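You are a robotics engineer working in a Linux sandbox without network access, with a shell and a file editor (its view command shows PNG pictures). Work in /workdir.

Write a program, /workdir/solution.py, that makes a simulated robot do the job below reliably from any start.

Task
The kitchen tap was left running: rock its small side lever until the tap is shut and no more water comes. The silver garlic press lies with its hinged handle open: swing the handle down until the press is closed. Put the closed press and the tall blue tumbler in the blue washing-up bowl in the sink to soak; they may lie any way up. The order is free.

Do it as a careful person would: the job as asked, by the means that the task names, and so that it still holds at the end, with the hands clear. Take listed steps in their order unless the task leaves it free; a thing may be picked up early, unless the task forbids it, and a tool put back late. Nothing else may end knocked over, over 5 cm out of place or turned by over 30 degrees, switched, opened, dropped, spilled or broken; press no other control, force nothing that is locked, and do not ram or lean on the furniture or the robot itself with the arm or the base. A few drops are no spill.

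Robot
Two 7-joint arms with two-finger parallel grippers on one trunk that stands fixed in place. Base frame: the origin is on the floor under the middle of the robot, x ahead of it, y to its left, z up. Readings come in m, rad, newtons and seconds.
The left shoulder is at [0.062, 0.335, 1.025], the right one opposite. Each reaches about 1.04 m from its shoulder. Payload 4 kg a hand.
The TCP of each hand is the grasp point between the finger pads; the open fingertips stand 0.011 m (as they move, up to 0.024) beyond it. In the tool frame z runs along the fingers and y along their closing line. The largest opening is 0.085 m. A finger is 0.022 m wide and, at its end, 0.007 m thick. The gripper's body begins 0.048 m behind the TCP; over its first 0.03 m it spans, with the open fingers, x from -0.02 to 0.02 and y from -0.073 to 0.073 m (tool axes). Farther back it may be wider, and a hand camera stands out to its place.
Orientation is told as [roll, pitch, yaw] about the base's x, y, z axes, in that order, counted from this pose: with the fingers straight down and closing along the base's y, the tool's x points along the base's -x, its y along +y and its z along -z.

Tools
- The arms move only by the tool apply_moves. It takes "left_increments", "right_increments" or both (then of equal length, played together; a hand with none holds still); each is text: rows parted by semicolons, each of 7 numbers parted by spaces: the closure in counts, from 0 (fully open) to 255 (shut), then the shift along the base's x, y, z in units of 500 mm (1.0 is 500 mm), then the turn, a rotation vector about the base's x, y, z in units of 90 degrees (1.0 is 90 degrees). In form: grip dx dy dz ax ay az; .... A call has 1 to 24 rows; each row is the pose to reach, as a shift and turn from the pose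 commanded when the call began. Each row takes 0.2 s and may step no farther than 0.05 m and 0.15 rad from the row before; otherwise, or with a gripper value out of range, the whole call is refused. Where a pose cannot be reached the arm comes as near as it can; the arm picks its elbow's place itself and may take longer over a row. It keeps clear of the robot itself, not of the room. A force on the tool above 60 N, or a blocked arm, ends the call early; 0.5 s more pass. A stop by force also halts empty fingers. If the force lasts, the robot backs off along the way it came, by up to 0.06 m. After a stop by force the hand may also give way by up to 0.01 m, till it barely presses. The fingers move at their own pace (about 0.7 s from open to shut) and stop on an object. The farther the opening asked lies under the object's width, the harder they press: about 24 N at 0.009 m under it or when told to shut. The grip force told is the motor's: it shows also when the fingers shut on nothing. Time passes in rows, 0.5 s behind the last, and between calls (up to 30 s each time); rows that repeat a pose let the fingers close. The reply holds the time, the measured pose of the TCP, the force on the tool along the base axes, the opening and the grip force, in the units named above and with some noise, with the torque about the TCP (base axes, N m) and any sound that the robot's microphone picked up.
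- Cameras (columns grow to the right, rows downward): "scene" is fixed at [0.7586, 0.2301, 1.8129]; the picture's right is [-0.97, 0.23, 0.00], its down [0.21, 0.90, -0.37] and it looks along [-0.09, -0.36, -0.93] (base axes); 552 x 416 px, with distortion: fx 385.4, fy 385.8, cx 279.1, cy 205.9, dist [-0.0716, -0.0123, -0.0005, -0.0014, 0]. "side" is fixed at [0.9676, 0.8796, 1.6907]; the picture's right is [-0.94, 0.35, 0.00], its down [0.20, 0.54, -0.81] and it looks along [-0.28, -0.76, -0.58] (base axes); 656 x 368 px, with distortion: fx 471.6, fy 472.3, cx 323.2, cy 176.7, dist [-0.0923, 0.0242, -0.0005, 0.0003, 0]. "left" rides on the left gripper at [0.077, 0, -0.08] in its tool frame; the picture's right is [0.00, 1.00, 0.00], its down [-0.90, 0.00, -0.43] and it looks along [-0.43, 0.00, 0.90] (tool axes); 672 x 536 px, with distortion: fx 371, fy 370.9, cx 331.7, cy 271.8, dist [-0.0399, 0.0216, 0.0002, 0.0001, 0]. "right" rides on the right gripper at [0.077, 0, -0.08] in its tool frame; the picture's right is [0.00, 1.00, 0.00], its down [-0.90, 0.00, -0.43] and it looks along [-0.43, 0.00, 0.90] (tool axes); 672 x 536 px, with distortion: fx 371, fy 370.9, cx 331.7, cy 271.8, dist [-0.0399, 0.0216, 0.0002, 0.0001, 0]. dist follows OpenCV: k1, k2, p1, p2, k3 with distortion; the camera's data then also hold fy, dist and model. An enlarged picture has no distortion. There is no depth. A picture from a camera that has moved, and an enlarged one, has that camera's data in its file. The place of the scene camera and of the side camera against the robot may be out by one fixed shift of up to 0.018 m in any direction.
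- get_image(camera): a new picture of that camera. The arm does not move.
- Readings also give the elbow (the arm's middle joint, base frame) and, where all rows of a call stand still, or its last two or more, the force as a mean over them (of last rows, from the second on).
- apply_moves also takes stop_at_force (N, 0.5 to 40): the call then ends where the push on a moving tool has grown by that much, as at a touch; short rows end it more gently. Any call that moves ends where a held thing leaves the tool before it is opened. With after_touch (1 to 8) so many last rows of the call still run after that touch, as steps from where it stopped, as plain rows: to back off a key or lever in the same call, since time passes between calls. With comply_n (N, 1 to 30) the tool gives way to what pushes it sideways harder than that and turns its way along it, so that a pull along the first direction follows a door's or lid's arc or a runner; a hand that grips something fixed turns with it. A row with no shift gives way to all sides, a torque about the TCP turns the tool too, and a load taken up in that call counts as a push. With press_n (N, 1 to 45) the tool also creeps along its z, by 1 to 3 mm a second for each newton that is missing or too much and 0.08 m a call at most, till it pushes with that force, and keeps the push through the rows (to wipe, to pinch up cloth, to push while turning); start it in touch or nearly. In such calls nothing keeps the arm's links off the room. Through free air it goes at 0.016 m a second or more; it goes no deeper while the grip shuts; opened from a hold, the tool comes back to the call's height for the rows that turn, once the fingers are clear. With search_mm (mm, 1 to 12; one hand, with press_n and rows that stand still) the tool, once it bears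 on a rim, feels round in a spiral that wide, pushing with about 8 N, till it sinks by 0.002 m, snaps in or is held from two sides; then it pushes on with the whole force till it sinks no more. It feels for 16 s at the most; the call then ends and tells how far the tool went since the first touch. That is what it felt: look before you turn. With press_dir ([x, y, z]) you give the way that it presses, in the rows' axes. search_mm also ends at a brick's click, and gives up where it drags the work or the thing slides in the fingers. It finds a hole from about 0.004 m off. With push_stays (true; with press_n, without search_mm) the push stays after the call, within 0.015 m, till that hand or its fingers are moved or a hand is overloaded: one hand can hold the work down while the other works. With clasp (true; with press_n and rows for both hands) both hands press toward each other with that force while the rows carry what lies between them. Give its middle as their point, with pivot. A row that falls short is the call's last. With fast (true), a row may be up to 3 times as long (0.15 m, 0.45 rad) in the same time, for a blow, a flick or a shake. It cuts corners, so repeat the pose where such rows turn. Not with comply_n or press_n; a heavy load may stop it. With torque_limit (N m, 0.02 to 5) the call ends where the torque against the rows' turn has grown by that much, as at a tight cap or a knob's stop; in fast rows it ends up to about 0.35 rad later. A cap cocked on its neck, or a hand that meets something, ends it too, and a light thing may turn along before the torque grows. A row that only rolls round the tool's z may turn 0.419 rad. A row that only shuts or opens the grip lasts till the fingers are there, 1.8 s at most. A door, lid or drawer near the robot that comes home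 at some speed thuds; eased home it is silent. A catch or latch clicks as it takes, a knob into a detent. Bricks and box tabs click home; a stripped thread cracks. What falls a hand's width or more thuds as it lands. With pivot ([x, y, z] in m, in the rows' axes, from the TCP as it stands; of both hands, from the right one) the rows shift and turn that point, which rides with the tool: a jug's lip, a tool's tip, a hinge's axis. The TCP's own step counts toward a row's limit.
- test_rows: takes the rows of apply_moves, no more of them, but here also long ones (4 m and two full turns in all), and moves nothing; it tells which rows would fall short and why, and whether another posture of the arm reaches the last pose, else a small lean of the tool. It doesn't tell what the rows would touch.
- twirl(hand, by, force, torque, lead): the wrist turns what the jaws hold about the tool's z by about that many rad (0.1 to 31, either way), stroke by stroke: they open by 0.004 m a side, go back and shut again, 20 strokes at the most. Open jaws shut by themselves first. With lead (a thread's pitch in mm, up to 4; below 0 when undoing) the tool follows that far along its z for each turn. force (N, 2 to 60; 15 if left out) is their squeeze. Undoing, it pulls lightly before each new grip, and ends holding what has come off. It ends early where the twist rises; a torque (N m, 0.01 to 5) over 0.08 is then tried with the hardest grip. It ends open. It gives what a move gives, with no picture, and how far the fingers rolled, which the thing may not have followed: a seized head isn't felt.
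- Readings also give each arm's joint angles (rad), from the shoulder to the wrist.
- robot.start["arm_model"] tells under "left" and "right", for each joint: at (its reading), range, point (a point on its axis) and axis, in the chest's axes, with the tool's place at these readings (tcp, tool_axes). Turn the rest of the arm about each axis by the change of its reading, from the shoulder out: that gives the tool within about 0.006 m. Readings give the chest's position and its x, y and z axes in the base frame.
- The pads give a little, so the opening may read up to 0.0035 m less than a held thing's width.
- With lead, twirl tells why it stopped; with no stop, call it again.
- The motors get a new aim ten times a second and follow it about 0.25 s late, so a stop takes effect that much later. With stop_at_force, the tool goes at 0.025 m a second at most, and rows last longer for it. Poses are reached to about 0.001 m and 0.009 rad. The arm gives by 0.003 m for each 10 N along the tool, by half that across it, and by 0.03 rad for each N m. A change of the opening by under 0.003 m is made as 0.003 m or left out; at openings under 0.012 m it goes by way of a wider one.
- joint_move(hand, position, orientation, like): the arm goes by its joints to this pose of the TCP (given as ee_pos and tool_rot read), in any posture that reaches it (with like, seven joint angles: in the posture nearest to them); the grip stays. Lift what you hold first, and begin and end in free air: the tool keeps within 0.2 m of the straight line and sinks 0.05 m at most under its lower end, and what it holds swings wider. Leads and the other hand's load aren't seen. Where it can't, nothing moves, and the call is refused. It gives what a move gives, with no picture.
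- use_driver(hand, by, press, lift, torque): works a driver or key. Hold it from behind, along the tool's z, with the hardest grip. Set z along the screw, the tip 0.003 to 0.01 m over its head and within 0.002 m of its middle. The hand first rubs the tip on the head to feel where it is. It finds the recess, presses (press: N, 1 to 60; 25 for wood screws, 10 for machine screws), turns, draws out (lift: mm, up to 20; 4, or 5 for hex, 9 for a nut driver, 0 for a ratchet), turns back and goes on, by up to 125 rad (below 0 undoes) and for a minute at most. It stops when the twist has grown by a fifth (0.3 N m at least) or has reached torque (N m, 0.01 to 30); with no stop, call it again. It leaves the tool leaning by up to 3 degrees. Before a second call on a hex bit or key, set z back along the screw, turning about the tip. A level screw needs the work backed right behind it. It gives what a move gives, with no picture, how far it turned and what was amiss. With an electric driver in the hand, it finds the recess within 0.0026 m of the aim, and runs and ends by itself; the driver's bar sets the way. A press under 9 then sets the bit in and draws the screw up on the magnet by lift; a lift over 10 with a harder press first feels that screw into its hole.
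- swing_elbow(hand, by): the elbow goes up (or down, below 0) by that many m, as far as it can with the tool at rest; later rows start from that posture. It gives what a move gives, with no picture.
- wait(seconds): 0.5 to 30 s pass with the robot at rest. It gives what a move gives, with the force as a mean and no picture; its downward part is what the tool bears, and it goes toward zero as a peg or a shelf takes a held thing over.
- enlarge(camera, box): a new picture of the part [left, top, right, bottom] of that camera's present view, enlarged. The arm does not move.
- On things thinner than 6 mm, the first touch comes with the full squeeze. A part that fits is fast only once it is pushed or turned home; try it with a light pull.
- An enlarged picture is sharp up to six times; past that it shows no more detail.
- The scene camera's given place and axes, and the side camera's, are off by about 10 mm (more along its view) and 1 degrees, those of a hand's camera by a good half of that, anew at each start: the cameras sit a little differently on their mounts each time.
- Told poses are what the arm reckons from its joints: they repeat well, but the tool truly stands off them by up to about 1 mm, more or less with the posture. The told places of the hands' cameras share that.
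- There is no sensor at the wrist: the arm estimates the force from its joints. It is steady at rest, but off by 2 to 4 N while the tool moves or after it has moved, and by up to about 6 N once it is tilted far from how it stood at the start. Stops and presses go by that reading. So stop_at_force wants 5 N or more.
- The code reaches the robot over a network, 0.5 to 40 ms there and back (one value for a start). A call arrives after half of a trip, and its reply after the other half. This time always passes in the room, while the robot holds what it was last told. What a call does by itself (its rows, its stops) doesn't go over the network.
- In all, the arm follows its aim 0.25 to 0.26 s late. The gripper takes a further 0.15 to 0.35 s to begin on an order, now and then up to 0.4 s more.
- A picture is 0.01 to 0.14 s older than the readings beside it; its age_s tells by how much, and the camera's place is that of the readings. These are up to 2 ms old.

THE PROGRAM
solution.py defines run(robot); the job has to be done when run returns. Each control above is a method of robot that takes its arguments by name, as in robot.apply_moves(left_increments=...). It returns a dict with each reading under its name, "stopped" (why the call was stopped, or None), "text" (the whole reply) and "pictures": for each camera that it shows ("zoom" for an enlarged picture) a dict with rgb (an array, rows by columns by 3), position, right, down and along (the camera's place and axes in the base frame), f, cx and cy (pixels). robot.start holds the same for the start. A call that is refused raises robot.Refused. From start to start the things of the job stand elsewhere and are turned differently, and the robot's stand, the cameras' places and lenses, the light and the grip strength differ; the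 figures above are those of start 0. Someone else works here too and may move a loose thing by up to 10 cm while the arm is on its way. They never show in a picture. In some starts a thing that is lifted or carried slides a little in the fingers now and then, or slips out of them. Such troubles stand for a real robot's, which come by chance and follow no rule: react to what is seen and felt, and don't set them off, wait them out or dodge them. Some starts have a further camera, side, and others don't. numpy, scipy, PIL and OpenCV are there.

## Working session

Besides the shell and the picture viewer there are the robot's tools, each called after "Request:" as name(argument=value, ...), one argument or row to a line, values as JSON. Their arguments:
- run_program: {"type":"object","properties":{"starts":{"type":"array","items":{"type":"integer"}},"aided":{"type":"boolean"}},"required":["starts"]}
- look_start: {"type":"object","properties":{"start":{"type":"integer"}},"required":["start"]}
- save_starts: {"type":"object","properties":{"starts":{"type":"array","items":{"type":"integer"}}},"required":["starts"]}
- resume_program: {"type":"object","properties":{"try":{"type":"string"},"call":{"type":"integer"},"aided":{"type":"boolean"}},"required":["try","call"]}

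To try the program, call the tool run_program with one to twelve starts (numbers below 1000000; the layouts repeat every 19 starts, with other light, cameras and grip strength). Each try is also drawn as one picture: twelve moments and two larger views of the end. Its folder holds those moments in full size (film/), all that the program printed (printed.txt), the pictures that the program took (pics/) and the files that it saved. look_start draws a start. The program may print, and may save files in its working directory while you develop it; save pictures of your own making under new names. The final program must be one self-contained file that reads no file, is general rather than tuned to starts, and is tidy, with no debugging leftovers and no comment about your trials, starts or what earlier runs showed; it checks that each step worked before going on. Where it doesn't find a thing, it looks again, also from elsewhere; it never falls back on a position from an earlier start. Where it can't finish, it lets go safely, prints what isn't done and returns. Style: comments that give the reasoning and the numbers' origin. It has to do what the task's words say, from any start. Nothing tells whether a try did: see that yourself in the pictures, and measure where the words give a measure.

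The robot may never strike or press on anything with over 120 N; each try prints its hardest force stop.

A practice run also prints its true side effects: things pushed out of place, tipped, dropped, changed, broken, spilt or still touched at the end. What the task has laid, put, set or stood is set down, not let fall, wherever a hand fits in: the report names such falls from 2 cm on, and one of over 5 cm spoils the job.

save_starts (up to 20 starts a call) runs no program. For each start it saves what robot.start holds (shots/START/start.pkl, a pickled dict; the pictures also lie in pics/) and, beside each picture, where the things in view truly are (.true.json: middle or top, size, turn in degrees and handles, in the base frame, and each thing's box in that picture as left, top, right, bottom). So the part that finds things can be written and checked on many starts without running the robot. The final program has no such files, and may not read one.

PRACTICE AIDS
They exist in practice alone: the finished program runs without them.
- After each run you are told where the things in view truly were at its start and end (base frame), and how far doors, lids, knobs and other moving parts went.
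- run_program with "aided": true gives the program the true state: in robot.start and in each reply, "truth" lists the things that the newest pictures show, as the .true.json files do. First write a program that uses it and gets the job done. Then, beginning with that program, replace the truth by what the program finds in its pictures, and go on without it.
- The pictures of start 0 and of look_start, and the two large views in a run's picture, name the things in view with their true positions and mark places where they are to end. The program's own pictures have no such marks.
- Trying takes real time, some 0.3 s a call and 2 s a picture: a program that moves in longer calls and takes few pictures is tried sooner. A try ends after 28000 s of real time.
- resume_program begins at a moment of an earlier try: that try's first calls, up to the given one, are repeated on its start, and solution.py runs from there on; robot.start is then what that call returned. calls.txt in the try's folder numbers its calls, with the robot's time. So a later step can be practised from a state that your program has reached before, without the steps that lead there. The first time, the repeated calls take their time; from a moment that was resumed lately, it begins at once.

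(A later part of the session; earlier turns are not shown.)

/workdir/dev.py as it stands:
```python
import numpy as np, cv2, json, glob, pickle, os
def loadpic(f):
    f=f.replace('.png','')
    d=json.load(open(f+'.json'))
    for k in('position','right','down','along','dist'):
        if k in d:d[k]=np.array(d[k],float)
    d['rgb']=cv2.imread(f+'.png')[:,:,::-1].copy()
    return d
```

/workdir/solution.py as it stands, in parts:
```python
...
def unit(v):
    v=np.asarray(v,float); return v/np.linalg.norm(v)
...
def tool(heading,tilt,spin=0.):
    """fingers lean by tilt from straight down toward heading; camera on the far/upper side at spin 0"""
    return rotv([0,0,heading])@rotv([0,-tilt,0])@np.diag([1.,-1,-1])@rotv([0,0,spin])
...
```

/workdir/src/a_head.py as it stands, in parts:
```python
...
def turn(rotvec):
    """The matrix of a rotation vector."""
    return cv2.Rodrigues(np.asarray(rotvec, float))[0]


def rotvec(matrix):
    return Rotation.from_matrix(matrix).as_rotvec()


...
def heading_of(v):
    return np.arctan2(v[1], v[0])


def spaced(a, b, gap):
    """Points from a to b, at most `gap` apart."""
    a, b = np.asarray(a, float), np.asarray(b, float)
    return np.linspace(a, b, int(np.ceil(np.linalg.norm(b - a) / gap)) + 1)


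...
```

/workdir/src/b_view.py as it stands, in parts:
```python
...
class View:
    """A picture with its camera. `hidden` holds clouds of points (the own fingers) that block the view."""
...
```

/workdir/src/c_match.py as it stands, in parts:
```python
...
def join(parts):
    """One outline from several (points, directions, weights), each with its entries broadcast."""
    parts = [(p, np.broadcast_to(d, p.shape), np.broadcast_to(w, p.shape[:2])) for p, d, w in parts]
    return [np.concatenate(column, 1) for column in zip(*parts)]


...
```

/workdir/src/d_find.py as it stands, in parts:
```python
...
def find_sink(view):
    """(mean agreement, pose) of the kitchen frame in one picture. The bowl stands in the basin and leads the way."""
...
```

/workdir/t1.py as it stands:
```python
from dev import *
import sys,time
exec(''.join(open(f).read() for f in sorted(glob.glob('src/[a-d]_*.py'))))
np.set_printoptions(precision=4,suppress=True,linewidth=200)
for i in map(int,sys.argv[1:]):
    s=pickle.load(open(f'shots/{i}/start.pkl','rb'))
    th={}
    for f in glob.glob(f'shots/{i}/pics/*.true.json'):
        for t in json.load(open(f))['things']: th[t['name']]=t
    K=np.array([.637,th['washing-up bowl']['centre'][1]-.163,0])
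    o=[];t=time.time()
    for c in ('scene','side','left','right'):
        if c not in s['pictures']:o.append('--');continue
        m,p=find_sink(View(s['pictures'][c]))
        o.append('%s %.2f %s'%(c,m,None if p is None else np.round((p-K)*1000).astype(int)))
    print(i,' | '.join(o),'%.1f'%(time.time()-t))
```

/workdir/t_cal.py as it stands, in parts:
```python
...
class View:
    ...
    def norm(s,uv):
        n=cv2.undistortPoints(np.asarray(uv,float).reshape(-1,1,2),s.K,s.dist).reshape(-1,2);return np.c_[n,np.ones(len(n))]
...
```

```bash
cd /workdir; python3 t1.py $(seq 19 38); cat > src/f_motion.py <<'E'
# ---------------------------------------------------------------------------------------------------------
# The room
# ---------------------------------------------------------------------------------------------------------
# What the arms keep off, as boxes (x from, x to, y from, y to, z from, z to) in the kitchen frame.
FURNITURE = np.array([
    (*WORKTOP[:2], WORKTOP[2], PLATE[2], 0, WORKTOP_Z),             # worktop right of the sink
    (WORKTOP[0], PLATE[0], *WORKTOP[2:], 0, WORKTOP_Z),             # worktop in front of it
    (PLATE[0], BASIN[0], PLATE[2], WORKTOP[3], 0, SINK_Z),          # the plate round the basin, on four sides
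    (BASIN[1], WORKTOP[1], PLATE[2], WORKTOP[3], 0, SINK_Z),
    (*PLATE[:2], PLATE[2], BASIN[2], 0, SINK_Z),
    (*PLATE[:2], BASIN[3], WORKTOP[3], 0, SINK_Z),
    (*BASIN, 0, BASIN_Z),
    (0.40, 1.0, -1.0, 2.0, 0, 2.5),                                 # wall
    (-0.22, 0.5, -1.2, -0.452, 0, 2.0),                             # fridge
    (-0.157, 0.033, -0.452, -0.370, 0.985, 1.5),                    # tea towel hanging on it
    (0.091, 0.263, -0.322, -0.140, 0, 1.03),                        # basket with sponge and paste
    (0.230, 0.286, -0.133, -0.077, 0, 1.06),                        # hand soap
    (0.208, 0.276, -0.120, -0.090, 1.05, 1.125),                    # its pump
    (0.270, 0.42, -0.322, -0.110, 0, 1.40),                         # dish soap and brushes
    (0.318, 0.358, 0.036, 0.078, 0, 1.20),                          # the tap's column,
    (0.285, 0.345, 0.060, 0.130, 1.09, 1.21),                       # its spout with the rag on it,
    (0.250, 0.310, 0.105, 0.175, 1.09, 1.21),
    (0.216, 0.270, 0.150, 0.205, 1.108, 1.20),                      # and its nozzle
    (0.025, 0.34, 0.530, 0.650, 0, 1.0),                            # mugs
    (0.020, 0.33, 0.670, 1.6, 0, 1.02),                             # rack and dishes
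])


def balls(a, b, radius):
    """A rod as overlapping balls, rows of (x, y, z, radius)."""
    centres = spaced(a, b, radius * 0.8)
    return np.c_[centres, np.full(len(centres), radius)]


def placed(cloud, position, axes):
    """Balls given in a frame of their own, in the base frame."""
    return np.c_[position + cloud[:, :3] @ axes.T, cloud[:, 3]]


class Room:
    """Where the kitchen and the bowl are, and which loose things stand in the way."""

    def __init__(self, pose):
        self.set_pose(pose)
        self.bowl = None
        self.loose = {}

    def set_pose(self, pose):
        self.pose = pose
        self.origin, self.heading, self.axes = np.r_[pose[:2], 0], pose[2], turn(pose[2] * Z)

    def point(self, x, y, z):
        """A point of the kitchen frame, in the base frame."""
        return self.origin + self.axes @ (x, y, z)

    def local(self, points):
        return (points - self.origin) @ self.axes

    def area(self, box):
        """The base frame's rectangle round a rectangle of the kitchen frame."""
        corners = np.array([self.point(x, y, 0) for x in box[:2] for y in box[2:]])
        return corners[:, 0].min(), corners[:, 0].max(), corners[:, 1].min(), corners[:, 1].max()

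    def clearance(self, cloud, ignore=None):
        """The least gap between these balls and the room; `ignore` names a thing that may be touched."""
        centres, radii = cloud[:, :3], cloud[:, 3]
        local = self.local(centres)[:, None]
        outside = np.maximum(np.maximum(FURNITURE[:, 0::2] - local, local - FURNITURE[:, 1::2]), 0)
        gaps = [np.linalg.norm(outside, axis=2).min(1)]
        for name, thing in self.loose.items():
            if name != ignore:
                gaps.append((np.linalg.norm(centres[:, None] - thing[:, :3], axis=2) - thing[:, 3]).min(1))
        if self.bowl is not None:
            # The bowl's wall is a straight stroke in the plane of radius and height, 8 mm thick at the rim.
            foot, rim = np.array([BOWL_FLOOR_R + 0.004, BOWL_FLOOR_Z]), np.array([BOWL_MOUTH_R + 0.004, BOWL_RIM_Z - 0.003])
            offset = np.c_[np.linalg.norm(centres[:, :2] - self.bowl, axis=1), centres[:, 2]] - foot
            share = np.clip(offset @ (rim - foot) / np.sum((rim - foot) ** 2), 0, 1)
            gaps.append(np.linalg.norm(offset - share[:, None] * (rim - foot), axis=1) - 0.004)
        return (np.min(gaps, 0) - radii).min()


# ---------------------------------------------------------------------------------------------------------
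# The arms
# ---------------------------------------------------------------------------------------------------------
FULL_OPENING = 0.085
FINGER_HALF_WIDTH = 0.011
TOLD_ZERO = np.diag([-1.0, 1.0, -1.0])          # the tool's axes when roll, pitch and yaw read zero


def fingertip(opening):
    """How far the fingertips stand beyond the TCP: they swing forward as the fingers shut."""
    return 0.024 - 0.013 * (opening / FULL_OPENING) ** 2


def gripper_balls(opening):
    """The gripper in the tool frame. The pads are true to size; the rest has a few millimetres to spare."""
    half, tip = opening / 2, fingertip(opening)
    parts = [balls((0, 0, -0.092), (0, 0, -0.15), 0.046),                       # palm
             balls((0.055, 0, -0.105), (0.082, 0, -0.092), 0.028),              # hand camera
             balls((0.06, -0.03, -0.17), (0.06, 0.03, -0.17), 0.03)]            # block on the wrist
    for side in (1, -1):
        for x in (-0.007, 0.007):
            parts.append(balls((x, side * (half + 0.004), tip - 0.004), (x, side * (half + 0.006), tip - 0.03), 0.0045))
        parts.append(balls((0, side * (half + 0.013), tip - 0.045), (0, side * (0.036 + 0.5 * half), -0.066), 0.019))
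    return np.vstack(parts)


def finger_clouds(opening):
    """Corners of the pads, the finger links and the knuckles in the tool frame: what blocks the hand camera."""
    half, tip = opening / 2, fingertip(opening)
    sections = [[(half, tip), (half + 0.013, tip), (half, tip - 0.04), (half + 0.018, tip - 0.04)],
                [(half, tip - 0.035), (half + 0.03, tip - 0.035), (half, -0.06), (0.05 + 0.6 * half, -0.055)]]
    return [np.array([(x, side * y, z) for y, z in section for x in (-0.014, 0.014)])
            for side in (1, -1) for section in sections]


class Hand:
    """One arm with its gripper and camera."""

    def __init__(self, robot, name, room):
        self.robot, self.name, self.room = robot, name, room
        self.model = robot.start["arm_model"][name]
        self.chest = np.array(robot.start["chest position"])
        self.limits = np.array(self.model["range"])
        self.mount = np.zeros(6)
        self.grip = 0
        self.read(robot.start)
        points, axes, tcp, self.stretched_axes = self.kinematics(np.zeros(7))
        self.shoulder = np.r_[points[0, :2], points[1, 2]]
        self.upper_arm, self.forearm, self.wrist_to_tcp = np.diff([*points[[1, 3, 5], 2], tcp[2]])
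        self.senses = np.sign(axes.sum(1))      # stretched upright, each joint's axis is plus or minus y or z

    def read(self, reply):
        self.position = np.array(reply[self.name + "_ee_pos"])
        self.axes = Rotation.from_euler("xyz", reply[self.name + "_tool_rot"]).as_matrix() @ TOLD_ZERO
        self.joints = np.array(reply[self.name + "_joint angles"])
        self.opening = reply[self.name + "_gripper_width"]
        self.force = np.array(reply[self.name + "_force"])
        return reply["stopped"]

    def view(self, picture):
        """A picture of this hand's camera, taken at the present pose."""
        view = View(picture, self.mount, [self.position + c @ self.axes.T for c in finger_clouds(self.opening)])
        return view

    def look(self):
        return self.view(self.robot.get_image(camera=self.name)["pictures"][self.name])

    # -- Planning ------------------------------------------------------------------------------------------
    def kinematics(self, joints):
        """Points and axes of the joints, then the TCP and the tool's axes."""
        rotation, shift, points, axes = np.eye(3), self.chest, [], []
        for axis, point, angle in zip(self.model["axis"], self.model["point"], joints - self.model["at"]):
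            points.append(rotation @ point + shift)
            axes.append(rotation @ axis)
            joint = turn(np.multiply(axis, angle))
            rotation, shift = rotation @ joint, shift + rotation @ (point - joint @ point)
        return (np.array(points), np.array(axes), rotation @ self.model["tcp"] + shift,
                rotation @ np.transpose(self.model["tool_axes"]))

    def solve(self, position, axes):
        """The joint angles with the elbow straight up, or None if the pose is out of comfortable reach."""
        reach = position - self.wrist_to_tcp * axes[:, 2] - self.shoulder
        length, a, b = np.linalg.norm(reach), self.upper_arm, self.forearm
        if not 0.3 < length < a + b - 0.012:
            return None
        elbow = np.arccos((length ** 2 - a * a - b * b) / (2 * a * b))
        lift = np.arccos(reach[2] / length) - np.arctan2(b * np.sin(elbow), a + b * np.cos(elbow))
        wrist = (turn(heading_of(reach) * Z) @ turn((lift + elbow) * Y)).T @ axes @ self.stretched_axes.T
        bend = np.arccos(np.clip(wrist[2, 2], -1, 1))
        joints = self.senses * [heading_of(reach), lift, 0, elbow, heading_of(wrist[:, 2]), bend,
                                np.arctan2(wrist[2, 1], -wrist[2, 0])]
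        # Near a straight wrist the robot's own solver throws the elbow about, so that is left out too.
        if bend < 0.25 or abs(joints[4]) > 1.7 or (np.abs(joints - self.limits.mean(1)) > np.ptp(self.limits, axis=1) / 2 - 0.1).any():
            return None
        return joints

    def body(self, joints, opening):
        """The whole arm as balls, with a centimetre or two to spare for an elbow that the robot places itself."""
        points, _, position, axes = self.kinematics(joints)
        return np.vstack([placed(gripper_balls(opening), position, axes),
                          balls(position - 0.16 * axes[:, 2], points[5], 0.052), [(*points[5], 0.075)],
                          balls(points[5], points[3], 0.06), [(*points[3], 0.085)]])

    def clearance(self, poses, opening, load=None, ignore=None):
        """The least gap to the room over these poses, -1 if one is out of reach. `load` is in the tool frame."""
        least, before = 1.0, None
        for position, axes in poses:
            joints = self.solve(position, axes)
            if joints is None or (before is not None and abs(joints[6] - before[6]) > np.pi):
                return -1.0
            cloud = self.body(joints, opening)
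            if load is not None:
                cloud = np.vstack([cloud, placed(load, position, axes)])
            least, before = min(least, self.room.clearance(cloud, ignore)), joints
            if least <= 0:
                break
        return least

    def route(self, position, axes):
        """Joint angles to go by to this pose, straight or over raised places; None if there is no clear way."""
        def raised(place, lean):
            tries = (self.solve(place + up * Z - back * unit((place - self.shoulder) * [1, 1, 0]), lean)
                     for up, back in ((0.1, 0.03), (0.1, 0.1), (0.05, 0.15), (0.12, 0.2)))
            return next((joints for joints in tries if joints is not None), None)

        goal = self.solve(position, axes)
        first, last, rest = raised(self.position, self.axes), raised(position, axes), self.solve(*self.rest_pose())
        for way in ([goal], [first, goal], [last, goal], [first, last, goal], [rest, goal], [first, rest, last, goal]):
            if any(joints is None for joints in way):
                continue
            # The pose where the arm stands is not held against the way, only those after it.
            steps = [joints for a, b in zip([self.joints] + way, way) for joints in spaced(a, b, 0.06)[1:]]
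            if all(self.room.clearance(self.body(joints, self.opening)) > 0.004 for joints in steps):
                return way
        return None

    def rest_pose(self):
        """High in front of the own shoulder: clear of the worktop, the fridge and the other arm's work."""
        return np.array([0.43, 0.42 if self.name == "left" else -0.33, 1.24]), tool(0.0, 20 * DEG)

    # -- Moving --------------------------------------------------------------------------------------------
    def travel(self, position, axes):
        """Go through free air by the joints, which keeps the elbow up. Tells whether the hand arrived."""
        for joints in self.route(position, axes) or []:
            _, _, place, lean = self.kinematics(joints)
            if np.linalg.norm(place - position) < 0.005:
                place, lean = position, axes    # the model of the arm is good to a few millimetres only
            try:
                reply = self.robot.joint_move(hand=self.name, position=place.tolist(), like=joints.tolist(),
                                              orientation=Rotation.from_matrix(lean @ TOLD_ZERO).as_euler("xyz").tolist())
            except self.robot.Refused:
                break
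            if self.read(reply):
                break
        return self.is_at(position, axes)

    def is_at(self, position, axes):
        return np.linalg.norm(self.position - position) < 0.004 and np.linalg.norm(rotvec(self.axes @ axes.T)) < 0.04

    def play(self, poses, **options):
        """Play poses as rows, 0.2 s each. Returns why the robot stopped early, or None."""
        for first in range(0, len(poses), 24):
            rows = "; ".join("%d %.5f %.5f %.5f %.5f %.5f %.5f" % (
                self.grip, *((position - self.position) / 0.5), *(rotvec(axes @ self.axes.T) / (90 * DEG)))
                for position, axes in poses[first:first + 24])
            stopped = self.read(self.robot.apply_moves(**{self.name + "_increments": rows}, **options))
            if stopped:
                return stopped
        return None

    def glide(self, position, axes=None, step=0.03, **options):
        """Go in a straight line, `step` per row."""
        return self.play(between((self.position, self.axes), (position, self.axes if axes is None else axes), step), **options)

    def set_opening(self, opening):
        self.grip = int(round(255 * (1 - opening / FULL_OPENING)))
        self.play([(self.position, self.axes)] * 2)


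def between(start, end, step=0.03, angle=0.12):
    """Poses on the straight way from one pose to another, without the first."""
    shift, spin = end[0] - start[0], rotvec(end[1] @ start[1].T)
    count = int(np.ceil(max(np.linalg.norm(shift) / step, np.linalg.norm(spin) / angle, 1)))
    return [(start[0] + shift * k / count, turn(spin * k / count) @ start[1]) for k in range(1, count + 1)]


E
cat > tail_survey.py <<'E'
import pickle
def run(robot):
    st=robot.start
    room=Room(max((find_sink(View(st['pictures'][c])) for c in ('scene','side') if c in st['pictures']),key=lambda f:f[0])[1])
    L,R=Hand(robot,'left',room),Hand(robot,'right',room)
    log={'truth':st['truth'],'rough':room.pose,'left':[],'right':[]}
    def keep(h,pic): log[h.name].append((pic,h.position,h.axes,h.opening))
    for h in (L,R): keep(h,st['pictures'][h.name])
    plan={L:[(-.17,.5,1.26,0,25),(-.13,.33,1.25,35,40),(-.13,.55,1.25,-45,45)],
          R:[(-.13,-.12,1.2,0,25),(-.13,-.04,1.17,-45,48),(.06,-.02,1.22,12,42),(.15,-.01,1.11,5,46)]}
    for h,ps in plan.items():
        for x,y,z,a,b in ps:
            ok=h.travel(room.point(x,y,z),tool(room.heading+a*DEG,b*DEG))
            r=robot.get_image(camera=h.name);keep(h,r['pictures'][h.name])
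            print(h.name,ok,h.position,h.joints)
        if h is L: print(L.travel(*L.rest_pose()))
    for k,v in log.items():
        if k in('left','right'):
            for i,(pic,*rest) in enumerate(v):
                pic=dict(pic);pic['rgb']=cv2.imencode('.png',pic['rgb'])[1];v[i]=(pic,*rest)
    pickle.dump(log,open('survey.pkl','wb'))
E
cat src/*.py tail_survey.py > solution.py; python3 -m pyflakes solution.py 2>/dev/null; python3 - <<'E'
import glob,pickle
exec(open('/workdir/solution.py').read())
class Rb: start=pickle.load(open('/workdir/shots/0/start.pkl','rb'))
room=Room(np.array([.637,-.098,0]))
for n in('left','right'):
    h=Hand(Rb,n,room)
    for p,R in [(h.rest_pose()),(np.array([.7,0,1.1]),tool(.5,.6))]:
        q=h.solve(p,R);k=h.kinematics(q);print(q.round(2),k[2]-p,rotvec(k[3]@R.T),h.clearance([(p,R)],.085),h.route(p,R))
E
```

```text
19 scene 0.98 [-10  16   3] | side 0.63 [-13  52 -11] | left 0.67 [5 3 4] | right 0.72 [ 1 -1 -7] 2.4
20 scene 1.03 [12 17 -2] | side 0.62 [4 6 3] | left 0.79 [1 0 0] | right 0.65 [11  1  8] 2.4
21 scene 0.96 [16 21 -6] | side 0.74 [ 1 14  4] | left 0.53 [-4  5  4] | right 0.76 [ 6  6 -6] 2.4
22 scene 0.97 [15  4  3] | side 0.95 [-7 -6  0] | left 0.60 [-8  4  3] | right 0.94 [ 8  2 -5] 2.3
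23 scene 0.85 [17  1 -2] | side 0.75 [13  1  9] | left 0.44 [6 0 2] | right 0.59 [-4 -2 -9] 2.3
24 scene 0.97 [-1  9  4] | side 0.57 [ -1 -37  18] | left 0.58 [-8 -3 -8] | right 0.89 [ 9  3 -2] 2.0
25 scene 0.93 [23  9 -2] | side 0.66 [ -2 -25  11] | left 0.58 [-4 -4 -3] | right 0.77 [ 7 -5  9] 2.1
26 scene 0.87 [-13  -7  -2] | side 0.90 [ 4  4 15] | left 0.56 [0 5 7] | right 0.76 [ 3  2 -7] 2.1
27 scene 0.98 [-5 34 13] | side 0.79 [-7 19 -4] | left 0.53 [ 1 -9  5] | right 0.61 [10  0  4] 2.1
28 scene 0.89 [-14 -29  12] | side 0.95 [-5  3 -3] | left 0.49 [  0 -23  -3] | right 0.79 [ 8 -2  3] 2.3
29 scene 1.01 [  1 -31  10] | side 0.67 [-15   6  -8] | left 0.57 [  2  -7 -10] | right 0.00 None 1.8
30 scene 0.89 [  1  18 -10] | side 0.74 [-4 -9  0] | left 0.52 [-8 62 -1] | right 0.65 [2 1 6] 2.3
31 scene 0.92 [  0 -10   9] | side 0.89 [13  5  1] | left 0.47 [ 5  3 -2] | right 0.76 [-7 -6 -2] 2.5
32 scene 0.91 [29 -8  0] | side 0.74 [  8 -16   7] | left 0.56 [ 2  5 -7] | right 0.68 [  3   1 -18] 2.5
33 scene 0.90 [  8   5 -11] | side 0.67 [19 -5  0] | left 0.60 [-2 53 -7] | right 0.64 [ 1 -7  2] 2.5
34 scene 0.93 [-3  0 -4] | side 0.81 [-9  2  4] | left 0.56 [2 3 8] | right 0.54 [ -3   1 -10] 2.6
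35 scene 0.91 [-16 -12 -17] | side 0.75 [-3  5  7] | left 0.52 [12 -7 -1] | right 0.71 [-5 -5 -1] 2.5
36 scene 0.82 [13 25 28] | side 0.60 [-11   7   9] | left 0.64 [-3 -1 -4] | right 0.64 [9 2 4] 2.4
37 scene 0.77 [ -4 -22   6] | side 0.79 [-19  -7 -10] | left 0.63 [ 11 -85  -1] | right 0.74 [2 0 6] 2.3
38 scene 0.96 [ -3 -17 -15] | side 0.78 [ 3 11  5] | left 0.46 [  2  37 -17] | right 0.59 [ 1 10  1] 2.3
[-0.33 -0.06  0.    1.35 -0.11  1.52  0.32] [ 3.73257921e-04 -1.28527653e-03 -4.08035200e-05] [-8.28951088e-08 -6.49070337e-05 -7.13233203e-05] 0.31978983965399504 [array([-0.32838578, -0.05563923,  0.        ,  1.35005089, -0.11064328,
        1.51574497,  0.31605072])]
[ 0.7   0.91  0.    0.42  0.56  1.57 -1.14] [-0.00085499 -0.00100935 -0.00023309] [-5.66716052e-05  7.67874301e-05 -9.22664408e-05] 0.12086879500257966 [array([ 0.70466336,  0.9132843 ,  0.        ,  0.42195924,  0.55532272,
        1.56690731, -1.13827035])]
[ 0.   -0.09 -0.    1.38 -0.    1.5   0.  ] [4.18396035e-05 1.39575220e-03 9.38240954e-05] [1.25770205e-04 8.08012143e-05 1.66398629e-05] 0.0850687154932502 [array([ 0.00000000e+00, -9.02392458e-02, -0.00000000e+00,  1.38102258e+00,
       -5.99156267e-05,  1.50191930e+00,  2.00781045e-05])]
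[ 0.47  0.58 -0.    1.05 -0.02  0.91  0.04] [-0.00056576  0.00124556  0.00015499] [ 4.81842636e-05  7.95272033e-05 -2.59170323e-05] 0.11998442696458497 [array([ 0.46840183,  0.58328187, -0.        ,  1.05332276, -0.02274603,
        0.9055236 ,  0.04014302])]
```

```bash
cd /workdir && ls && cat src/a_head.py src/b_view.py
```

```text
base.py
d2.py
dev.py
dump.py
fix0_left.npy
fix0_right.npy
m1.py
mont.py
pics
runs
shots
show.py
solution.py
src
start0
t1.py
t_cal.py
t_geo.py
t_geo2.py
tail_survey.py
view
"""Shut the kitchen tap, close the garlic press, and put the press and the tumbler in the washing-up bowl.

Outline
  1. The start pictures tell roughly where the sink is. Each hand camera then calibrates its own mount on
     the speckled worktop, and the edges of the sink fix the kitchen's place to about a millimetre.
  2. Every thing is found by laying a model of its outline over the edges in the pictures.
  3. The tap comes first, so that nothing has to pass through running water; then the press, because the
     tall tumbler would stand in the gripper's way in the bowl; then the tumbler.
  4. Loose things may be moved or may slip. So each approach is made in stages with a look at each, every
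     contact is made under a force stop, and a step that has gone wrong starts again from a fresh search.

Lengths are in metres, angles in radians and forces in newtons.
"""
import itertools
from functools import cached_property

import cv2
import numpy as np
from scipy.optimize import least_squares
from scipy.spatial.transform import Rotation

X, Y, Z = np.eye(3)
DEG = np.pi / 180

# ---------------------------------------------------------------------------------------------------------
# The kitchen and the things in it, as measured in calibrated hand-camera pictures.
# The kitchen frame has its origin on the floor under the near right corner of the sink's basin; x runs
# toward the wall, y along the worktop to the left. Where that frame lies is found anew in every run.
# ---------------------------------------------------------------------------------------------------------
WORKTOP_Z = 0.903
SINK_Z = 0.906                                  # the steel plate round the basin
BASIN_Z = 0.733
BASIN = (0.0, 0.294, 0.0, 0.463)                # x from, x to, y from, y to
PLATE = (-0.037, 0.373, -0.077, 1.07)
WORKTOP = (-0.161, 0.42, -0.323, 1.6)
TAP_PIVOT = np.array([0.338, 0.006, 0.938])     # the lever turns about the kitchen's y through this point
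LEVER_LENGTH, LEVER_RADIUS = 0.078, 0.006       # the length is taken square to the pivot's axis
LEVER_SPLAY = -0.238                            # the rod also leans to the right, by this much per length
LEVER_SHUT = 31.5 * DEG                         # its slope when shut; it opens upward, by 40 degrees at most
NOZZLE = np.array([0.236, 0.185, 1.112])

BOWL_RIM_Z, BOWL_FLOOR_Z = 0.864, 0.738
BOWL_RIM_R, BOWL_MOUTH_R, BOWL_FLOOR_R = 0.139, 0.131, 0.100
TUMBLER_HEIGHT, TUMBLER_RIM_R, TUMBLER_FOOT_R = 0.200, 0.035, 0.029

# The press in its own frame: origin at the hinge, x along the lower handle, z up when it lies on its feet.
PRESS_LENGTH = 0.173
PRESS_HINGE_Z = 0.021                           # above what it lies on
PRESS_TOP = 0.012                               # the back of the upper handle, from the line through the hinge
PRESS_CUP_X, PRESS_CUP_R = 0.024, 0.018
HANDLE_WIDTH, HANDLE_THICKNESS = 0.017, 0.008


class Unfinished(Exception):
    """A step can't be completed; the message says why."""


# ---------------------------------------------------------------------------------------------------------
# Geometry
# ---------------------------------------------------------------------------------------------------------
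def unit(v):
    return v / np.maximum(np.linalg.norm(v, axis=-1, keepdims=True), 1e-9)


def turn(rotvec):
    """The matrix of a rotation vector."""
    return cv2.Rodrigues(np.asarray(rotvec, float))[0]


def rotvec(matrix):
    return Rotation.from_matrix(matrix).as_rotvec()


def level(heading):
    """The level unit vector (or vectors) with this heading."""
    return np.stack([np.cos(heading), np.sin(heading), np.zeros_like(heading)], -1)


def heading_of(v):
    return np.arctan2(v[1], v[0])


def spaced(a, b, gap):
    """Points from a to b, at most `gap` apart."""
    a, b = np.asarray(a, float), np.asarray(b, float)
    return np.linspace(a, b, int(np.ceil(np.linalg.norm(b - a) / gap)) + 1)


def tool(heading, tilt):
    """Tool axes with the fingers swung by `tilt` from straight down toward `heading`, closing level.

    The hand camera is on the far side, where the last wrist joint is in the middle of its range.
    """
    return turn(heading * Z) @ turn(-tilt * Y) @ np.diag([1.0, -1.0, -1.0])


# ---------------------------------------------------------------------------------------------------------
# Pictures
# ---------------------------------------------------------------------------------------------------------
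def edge_field(rgb, seen):
    """Per pixel, the direction of the edge there as (cos, sin) of twice its angle, shrunk to 0 where flat.

    Only direction counts, not contrast or its sign: that holds in any light, and for a silver thing that
    is now lighter and now darker than the speckles behind it. On speckles alone it averages to zero.
    """
    image = cv2.GaussianBlur(np.sqrt(rgb.astype(np.float32) + 4), (0, 0), 0.9)
    gx, gy = cv2.Sobel(image, -1, 1, 0), cv2.Sobel(image, -1, 0, 1)
    xx, yy, xy = (gx * gx).sum(2), (gy * gy).sum(2), (gx * gy).sum(2)
    energy = xx + yy
    grain = np.percentile(energy[seen], 25) if seen.any() else 0.0
    # Mixing in the surroundings' energy makes the field peak on the edge itself rather than on its flanks.
    scale = seen / (0.8 * energy + 0.2 * cv2.GaussianBlur(energy, (0, 0), 2.5) + 3 * grain + 0.3)
    return np.dstack([(yy - xx) * scale, -2 * xy * scale]).astype(np.float32)


class View:
    """A picture with its camera. `hidden` holds clouds of points (the own fingers) that block the view."""

    def __init__(self, picture, mount=np.zeros(6), hidden=()):
        self.rgb = picture["rgb"]
        self.focal = np.array([picture["f"], picture.get("fy", picture["f"])])
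        self.centre = np.array([picture["cx"], picture["cy"]])
        self.dist = np.array(picture.get("dist", np.zeros(5)), float)
        self.told_position = np.array(picture["position"], float)
        self.told_axes = Rotation.from_matrix(np.c_[picture["right"], picture["down"], picture["along"]]).as_matrix()
        self.hidden = hidden
        self.remount(mount)

    def remount(self, mount):
        """Apply a correction of the camera's mount: a shift and a rotation vector, in the camera's axes."""
        self.position = self.told_position + self.told_axes @ mount[:3]
        self.axes = self.told_axes @ turn(mount[3:])

    def pixels(self, points):
        local = (points - self.position) @ self.axes
        depth = np.maximum(local[..., 2], 1e-3)
        x, y = local[..., 0] / depth, local[..., 1] / depth
        r2 = np.minimum(x * x + y * y, 1.6)     # beyond the picture's corners the polynomial would fold back
        k1, k2, p1, p2, k3 = self.dist
        gain = 1 + r2 * (k1 + r2 * (k2 + r2 * k3)) + 2 * (p1 * np.clip(y, -2, 2) + p2 * np.clip(x, -2, 2))
        return np.stack([x * gain + p2 * r2, y * gain + p1 * r2], -1) * self.focal + self.centre

    def sample(self, image, pixels):
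        """Values of `image` at an array of rows of pixels; zero outside it."""
        return cv2.remap(image, np.clip(pixels, -9, 9999).astype(np.float32), None, cv2.INTER_LINEAR)

    @cached_property
    def seen(self):
        mask = np.ones(self.rgb.shape[:2], np.uint8)
        for cloud in self.hidden:
            cv2.fillConvexPoly(mask, cv2.convexHull(np.clip(self.pixels(cloud), -4e3, 4e3).astype(np.int32)), 0)
        return cv2.erode(mask, np.ones((7, 7), np.uint8), borderValue=0) > 0

    @cached_property
    def edges(self):
        return np.dstack([edge_field(self.rgb, self.seen), self.seen.astype(np.float32)])

    def from_above(self, grid):
        """The picture redrawn on a grid of points, and which of them it shows."""
        pixels = self.pixels(grid)
        return self.sample(self.rgb, pixels), self.sample(self.seen.astype(np.float32), pixels) > 0.99

    def share(self, test, points):
        """How many of the points show a colour that passes `test`, and how many are in sight."""
        pixels = self.pixels(points)[None]
        shown = self.sample(self.seen.astype(np.float32), pixels)[0] > 0.99
        return test(*(self.sample(self.rgb, pixels)[0, shown].T + 1.0)).sum(), shown.sum()


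def plane_grid(area, z, step):
    """Points of a level plane; rows run along y and columns along x, so that no mirroring comes in."""
    x, y = np.meshgrid(np.arange(area[0], area[1], step), np.arange(area[2], area[3], step))
    return np.dstack([x, y, np.full_like(x, z)])


def calibrate(views, area):
    """The correction of a hand camera's mount under which all views agree on the worktop's speckles.

    The told mount is off by up to about a centimetre, more than the fingers clear the tumbler by.
    Returns None if the views share too little or still disagree.
    """
    step = 0.001                                # about one pixel of the hand camera at survey height
    grid = plane_grid(area, WORKTOP_Z, step)
    sift, features = cv2.SIFT_create(6000, contrastThreshold=0.03), []
    for view in views:
        rgb, seen = view.from_above(grid)
        grey = np.log(rgb.mean(2) + 8).astype(np.float32)
        grey = np.clip(128 + 200 * (grey - cv2.GaussianBlur(grey, (0, 0), 10)), 0, 255).astype(np.uint8)
        keys, codes = sift.detectAndCompute(grey, cv2.erode(seen.astype(np.uint8), np.ones((9, 9), np.uint8)))
        if len(keys) > 30:
            # OpenCV's SIFT reports its points a quarter of a pixel too far right and down.
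            points = grid[0, 0] + step * np.array([(k.pt[0] - 0.25, k.pt[1] - 0.25, 0) for k in keys])
            features.append((view, points, codes))

    pairs = []
    for (a, points_a, codes_a), (b, points_b, codes_b) in itertools.combinations(features, 2):
        matches = [(m.queryIdx, m.trainIdx) for m, n in cv2.BFMatcher().knnMatch(codes_a, codes_b, k=2)
                   if m.distance < 0.75 * n.distance
                   and np.linalg.norm(points_a[m.queryIdx] - points_b[m.trainIdx]) < 0.06]
        if len(matches) < 30:
            continue
        on_a, on_b = points_a[[m[0] for m in matches]], points_b[[m[1] for m in matches]]
        # Only points that truly lie in the worktop's plane share one homography.
        good = cv2.findHomography(on_a[:, :2] / step, on_b[:, :2] / step, cv2.RANSAC, 0.8)[1].ravel() > 0
        if good.sum() >= 30:
            pairs.append([(view, (on[good] - view.position) @ view.axes) for view, on in ((a, on_a), (b, on_b))])
    if len(pairs) < 3:
        return None

    def misses(mount):
        """Per pair of views, how far apart their rays meet the worktop, weighted so that pairs count alike."""
        result = []
        for pair in pairs:
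            hits = []
            for view, rays in pair:
                view.remount(mount)
                rays = rays @ view.axes.T
                hits.append(view.position + rays * (WORKTOP_Z - view.position[2]) / rays[:, 2:])
            result.append((hits[0] - hits[1]).ravel() / np.sqrt(len(rays) * len(pairs)))
        return np.concatenate(result)

    # The faint pull toward zero only settles directions that the views leave open.
    mount = least_squares(lambda m: np.r_[misses(m), 0.004 * m], np.zeros(6), x_scale=0.001).x
    return mount if np.linalg.norm(misses(mount)) < 0.0015 else None
```

```bash
cd /workdir && cat src/c_match.py src/d_find.py
```

```text
# ---------------------------------------------------------------------------------------------------------
# Matching outlines to pictures
# An outline is a function of (poses, eye): for each of n poses, seen from the point `eye`, it gives m points
# on the thing's edges (n, m, 3), the edges' directions there (n, m, 3) and weights (n, m).
# ---------------------------------------------------------------------------------------------------------
def join(parts):
    """One outline from several (points, directions, weights), each with its entries broadcast."""
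    parts = [(p, np.broadcast_to(d, p.shape), np.broadcast_to(w, p.shape[:2])) for p, d, w in parts]
    return [np.concatenate(column, 1) for column in zip(*parts)]


def line(a, b, count, weight=1.0):
    """A straight edge; a and b are (n, 3)."""
    share = ((np.arange(count) + 0.5) / count)[:, None]
    return a[:, None] + share * (b - a)[:, None], unit(b - a)[:, None], weight


def circle(centre, axis, radius, count, weight=1.0):
    first = unit(np.cross(axis, [0.3, 0.5, 0.1]))[..., None, :]
    second = np.cross(np.asarray(axis)[..., None, :], first)
    angle = np.linspace(0, 2 * np.pi, count, endpoint=False)[:, None]
    return (centre[:, None] + radius * (first * np.cos(angle) + second * np.sin(angle)),
            second * np.cos(angle) - first * np.sin(angle), weight)


def flanks(a, b, radius_a, radius_b, eye, count, weight=1.0):
    """The two sides of a round rod or slim cone from a to b, as seen from `eye`."""
    axis = unit(b - a)
    toward = eye - a - axis * ((eye - a) * axis).sum(1, keepdims=True)
    lean = np.minimum(radius_a / np.linalg.norm(toward, axis=1, keepdims=True), 1.0)
    normals = [unit(toward) * lean + side * np.cross(axis, unit(toward)) * np.sqrt(1 - lean ** 2) for side in (1, -1)]
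    return [line(a + radius_a * n, b + radius_b * n, count, weight) for n in normals]


def agreement(outline, poses, views):
    """Per pose: the summed agreement of its outline with the views' edges, and the weight that is in sight."""
    total, sight = np.zeros(len(poses)), np.zeros(len(poses))
    for view in views:
        points, directions, weights = outline(poses, view.position)
        pixels = view.pixels(points)
        run = unit(view.pixels(points + 0.001 * directions) - pixels)
        field = view.sample(view.edges, pixels)
        along = field[..., 0] * (run[..., 0] ** 2 - run[..., 1] ** 2) + field[..., 1] * 2 * run[..., 0] * run[..., 1]
        # A negative weight marks a place where an edge would speak against the pose; lack of one proves nothing.
        total += (weights * np.where(weights < 0, np.maximum(along, 0), along)).sum(1)
        sight += (np.maximum(weights, 0) * field[..., 2]).sum(1)
    return total, sight


def refine(outline, views, pose, spread, rounds=10, batch=120):
    """Climb from `pose` to the best fit nearby (cross-entropy search). Gives the pose, its sum and its mean."""
    random = np.random.default_rng(0)
    best, spread = np.array(pose, float), np.array(spread, float)
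    for _ in range(rounds):
        poses = best + spread * random.standard_normal((batch, len(best))) * random.random((batch, 1)) * 1.7
        poses[0] = best
        total, sight = agreement(outline, poses, views)
        order = np.argsort(-total)
        best = poses[order[0]]
        spread = 0.5 * spread + 0.5 * np.sqrt(np.mean((poses[order[:batch // 10]] - best) ** 2, 0))
    return best, total[order[0]], total[order[0]] / max(sight[order[0]], 1.0)


def sweep(view, figure, z, area, headings, step, count):
    """The best places (score, x, y, heading) of a flat figure at height z, all over `area`.

    The figure is an outline about the origin. Seen from above it looks the same everywhere, so one
    correlation per heading tries all places.
    """
    points, directions, weights = (part[0] for part in figure)
    reach = int(np.linalg.norm(points, axis=1).max() / step) + 2
    grid = plane_grid(np.array(area) + reach * step * np.array([-1, 1, -1, 1]), z, step)
    field = edge_field(*view.from_above(grid))
    best, best_heading = np.full(grid.shape[:2], -1.0, np.float32), np.zeros(grid.shape[:2])
    for heading in headings:
        spin = turn(heading * Z)
        column, row = (np.round(points @ spin.T / step).astype(int)[:, :2] + reach).T
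        angle = 2 * heading_of((directions @ spin.T).T)
        score = 0
        for channel, part in enumerate((np.cos(angle), np.sin(angle))):
            kernel = np.zeros((2 * reach + 1, 2 * reach + 1), np.float32)
            np.add.at(kernel, (row, column), weights * part / weights[weights > 0].sum())
            score = score + cv2.filter2D(field[..., channel], -1, kernel, borderType=cv2.BORDER_CONSTANT)
        best_heading[score > best] = heading
        best = np.maximum(best, score)
    best, best_heading, grid = (a[reach:-reach, reach:-reach] for a in (best, best_heading, grid))
    found, apart = [], int(0.012 / step)
    for _ in range(count):
        row, column = np.unravel_index(best.argmax(), best.shape)
        if best[row, column] > 0.1:
            found.append((best[row, column], *grid[row, column, :2], best_heading[row, column]))
        best[max(row - apart, 0):row + apart + 1, max(column - apart, 0):column + apart + 1] = -1
    return found


# ---------------------------------------------------------------------------------------------------------
# Finding the sink, the tap and the bowl
# ---------------------------------------------------------------------------------------------------------
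def sink_outline(poses, eye):
    """Poses are (x, y, heading) of the kitchen frame. The edges are the basin's, the plate's and the worktop's."""
    def at(x, y, z=SINK_Z):
        return poses[:, :1] * X + poses[:, 1:2] * Y + x * level(poses[:, 2]) + y * level(poses[:, 2] + 90 * DEG) + z * Z

    near, far, right, left = BASIN
    corners = [at(near, right), at(far, right), at(far, left), at(near, left)]
    return join([line(corners[i - 1], corners[i], 70) for i in range(4)]
                + [line(at(PLATE[0], PLATE[2]), at(PLATE[1], PLATE[2]), 60),
                   line(at(PLATE[0], PLATE[2]), at(PLATE[0], left), 70),
                   line(at(WORKTOP[0], PLATE[2], WORKTOP_Z), at(WORKTOP[0], left, WORKTOP_Z), 40)])


def bowl_outline(poses, eye):
    """Poses are (x, y) of the bowl's middle; the edges are the outer and the inner one of its rim."""
    centre = poses[:, :1] * X + poses[:, 1:2] * Y + BOWL_RIM_Z * Z
    return join([circle(centre, Z, BOWL_RIM_R, 160), circle(centre, Z, BOWL_MOUTH_R, 160, 0.4)])


def is_bowl_blue(red, green, blue):
    return (blue > 1.7 * red) & (green > 1.25 * red)


def colour_share(views, test, points):
    hits, shown = np.sum([view.share(test, points) for view in views], 0)
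    return hits / max(shown, 1)


def find_bowl(views, area):
    """The (x, y) of the bowl within `area`, or None."""
    figure = bowl_outline(np.zeros((1, 2)), None)
    figure[0] = figure[0] * [1, 1, 0]
    fits = []
    for view in views:
        for _, x, y, _ in sweep(view, figure, BOWL_RIM_Z, area, [0.0], 0.003, 2):
            pose, total, mean = refine(bowl_outline, views, (x, y), (0.004, 0.004), rounds=6, batch=40)
            wall = circle(np.r_[pose, BOWL_RIM_Z - 0.008][None], Z, BOWL_MOUTH_R - 0.002, 60)[0][0]
            if mean > 0.3 and total > 25 and colour_share(views, is_bowl_blue, wall) > 0.3:
                fits.append((total, pose))
    return max(fits, key=lambda fit: fit[0])[1] if fits else None


def find_sink(view):
    """(mean agreement, pose) of the kitchen frame in one picture. The bowl stands in the basin and leads the way."""
    bowl = find_bowl([view], (0.4, 1.2, -0.7, 0.7))
    if bowl is None:
        return 0.0, None
    middle = np.array([BASIN[1], BASIN[3], 0]) / 2
    figure = sink_outline(np.array([[-middle[0], -middle[1], 0]]), None)
    figure[0] = figure[0] * [1, 1, 0]
    area = (bowl[0] - 0.05, bowl[0] + 0.05, bowl[1] - 0.13, bowl[1] + 0.13)
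    fits = [(0.0, None)]
    for _, x, y, heading in sweep(view, figure, SINK_Z, area, np.arange(-20, 20.1, 1) * DEG, 0.004, 3):
        corner = np.array([x, y, 0]) - turn(heading * Z) @ middle
        pose, _, mean = refine(sink_outline, [view], (*corner[:2], heading), (0.004, 0.004, 0.01), batch=60)
        fits.append((mean, pose))
    return max(fits, key=lambda fit: fit[0])
```

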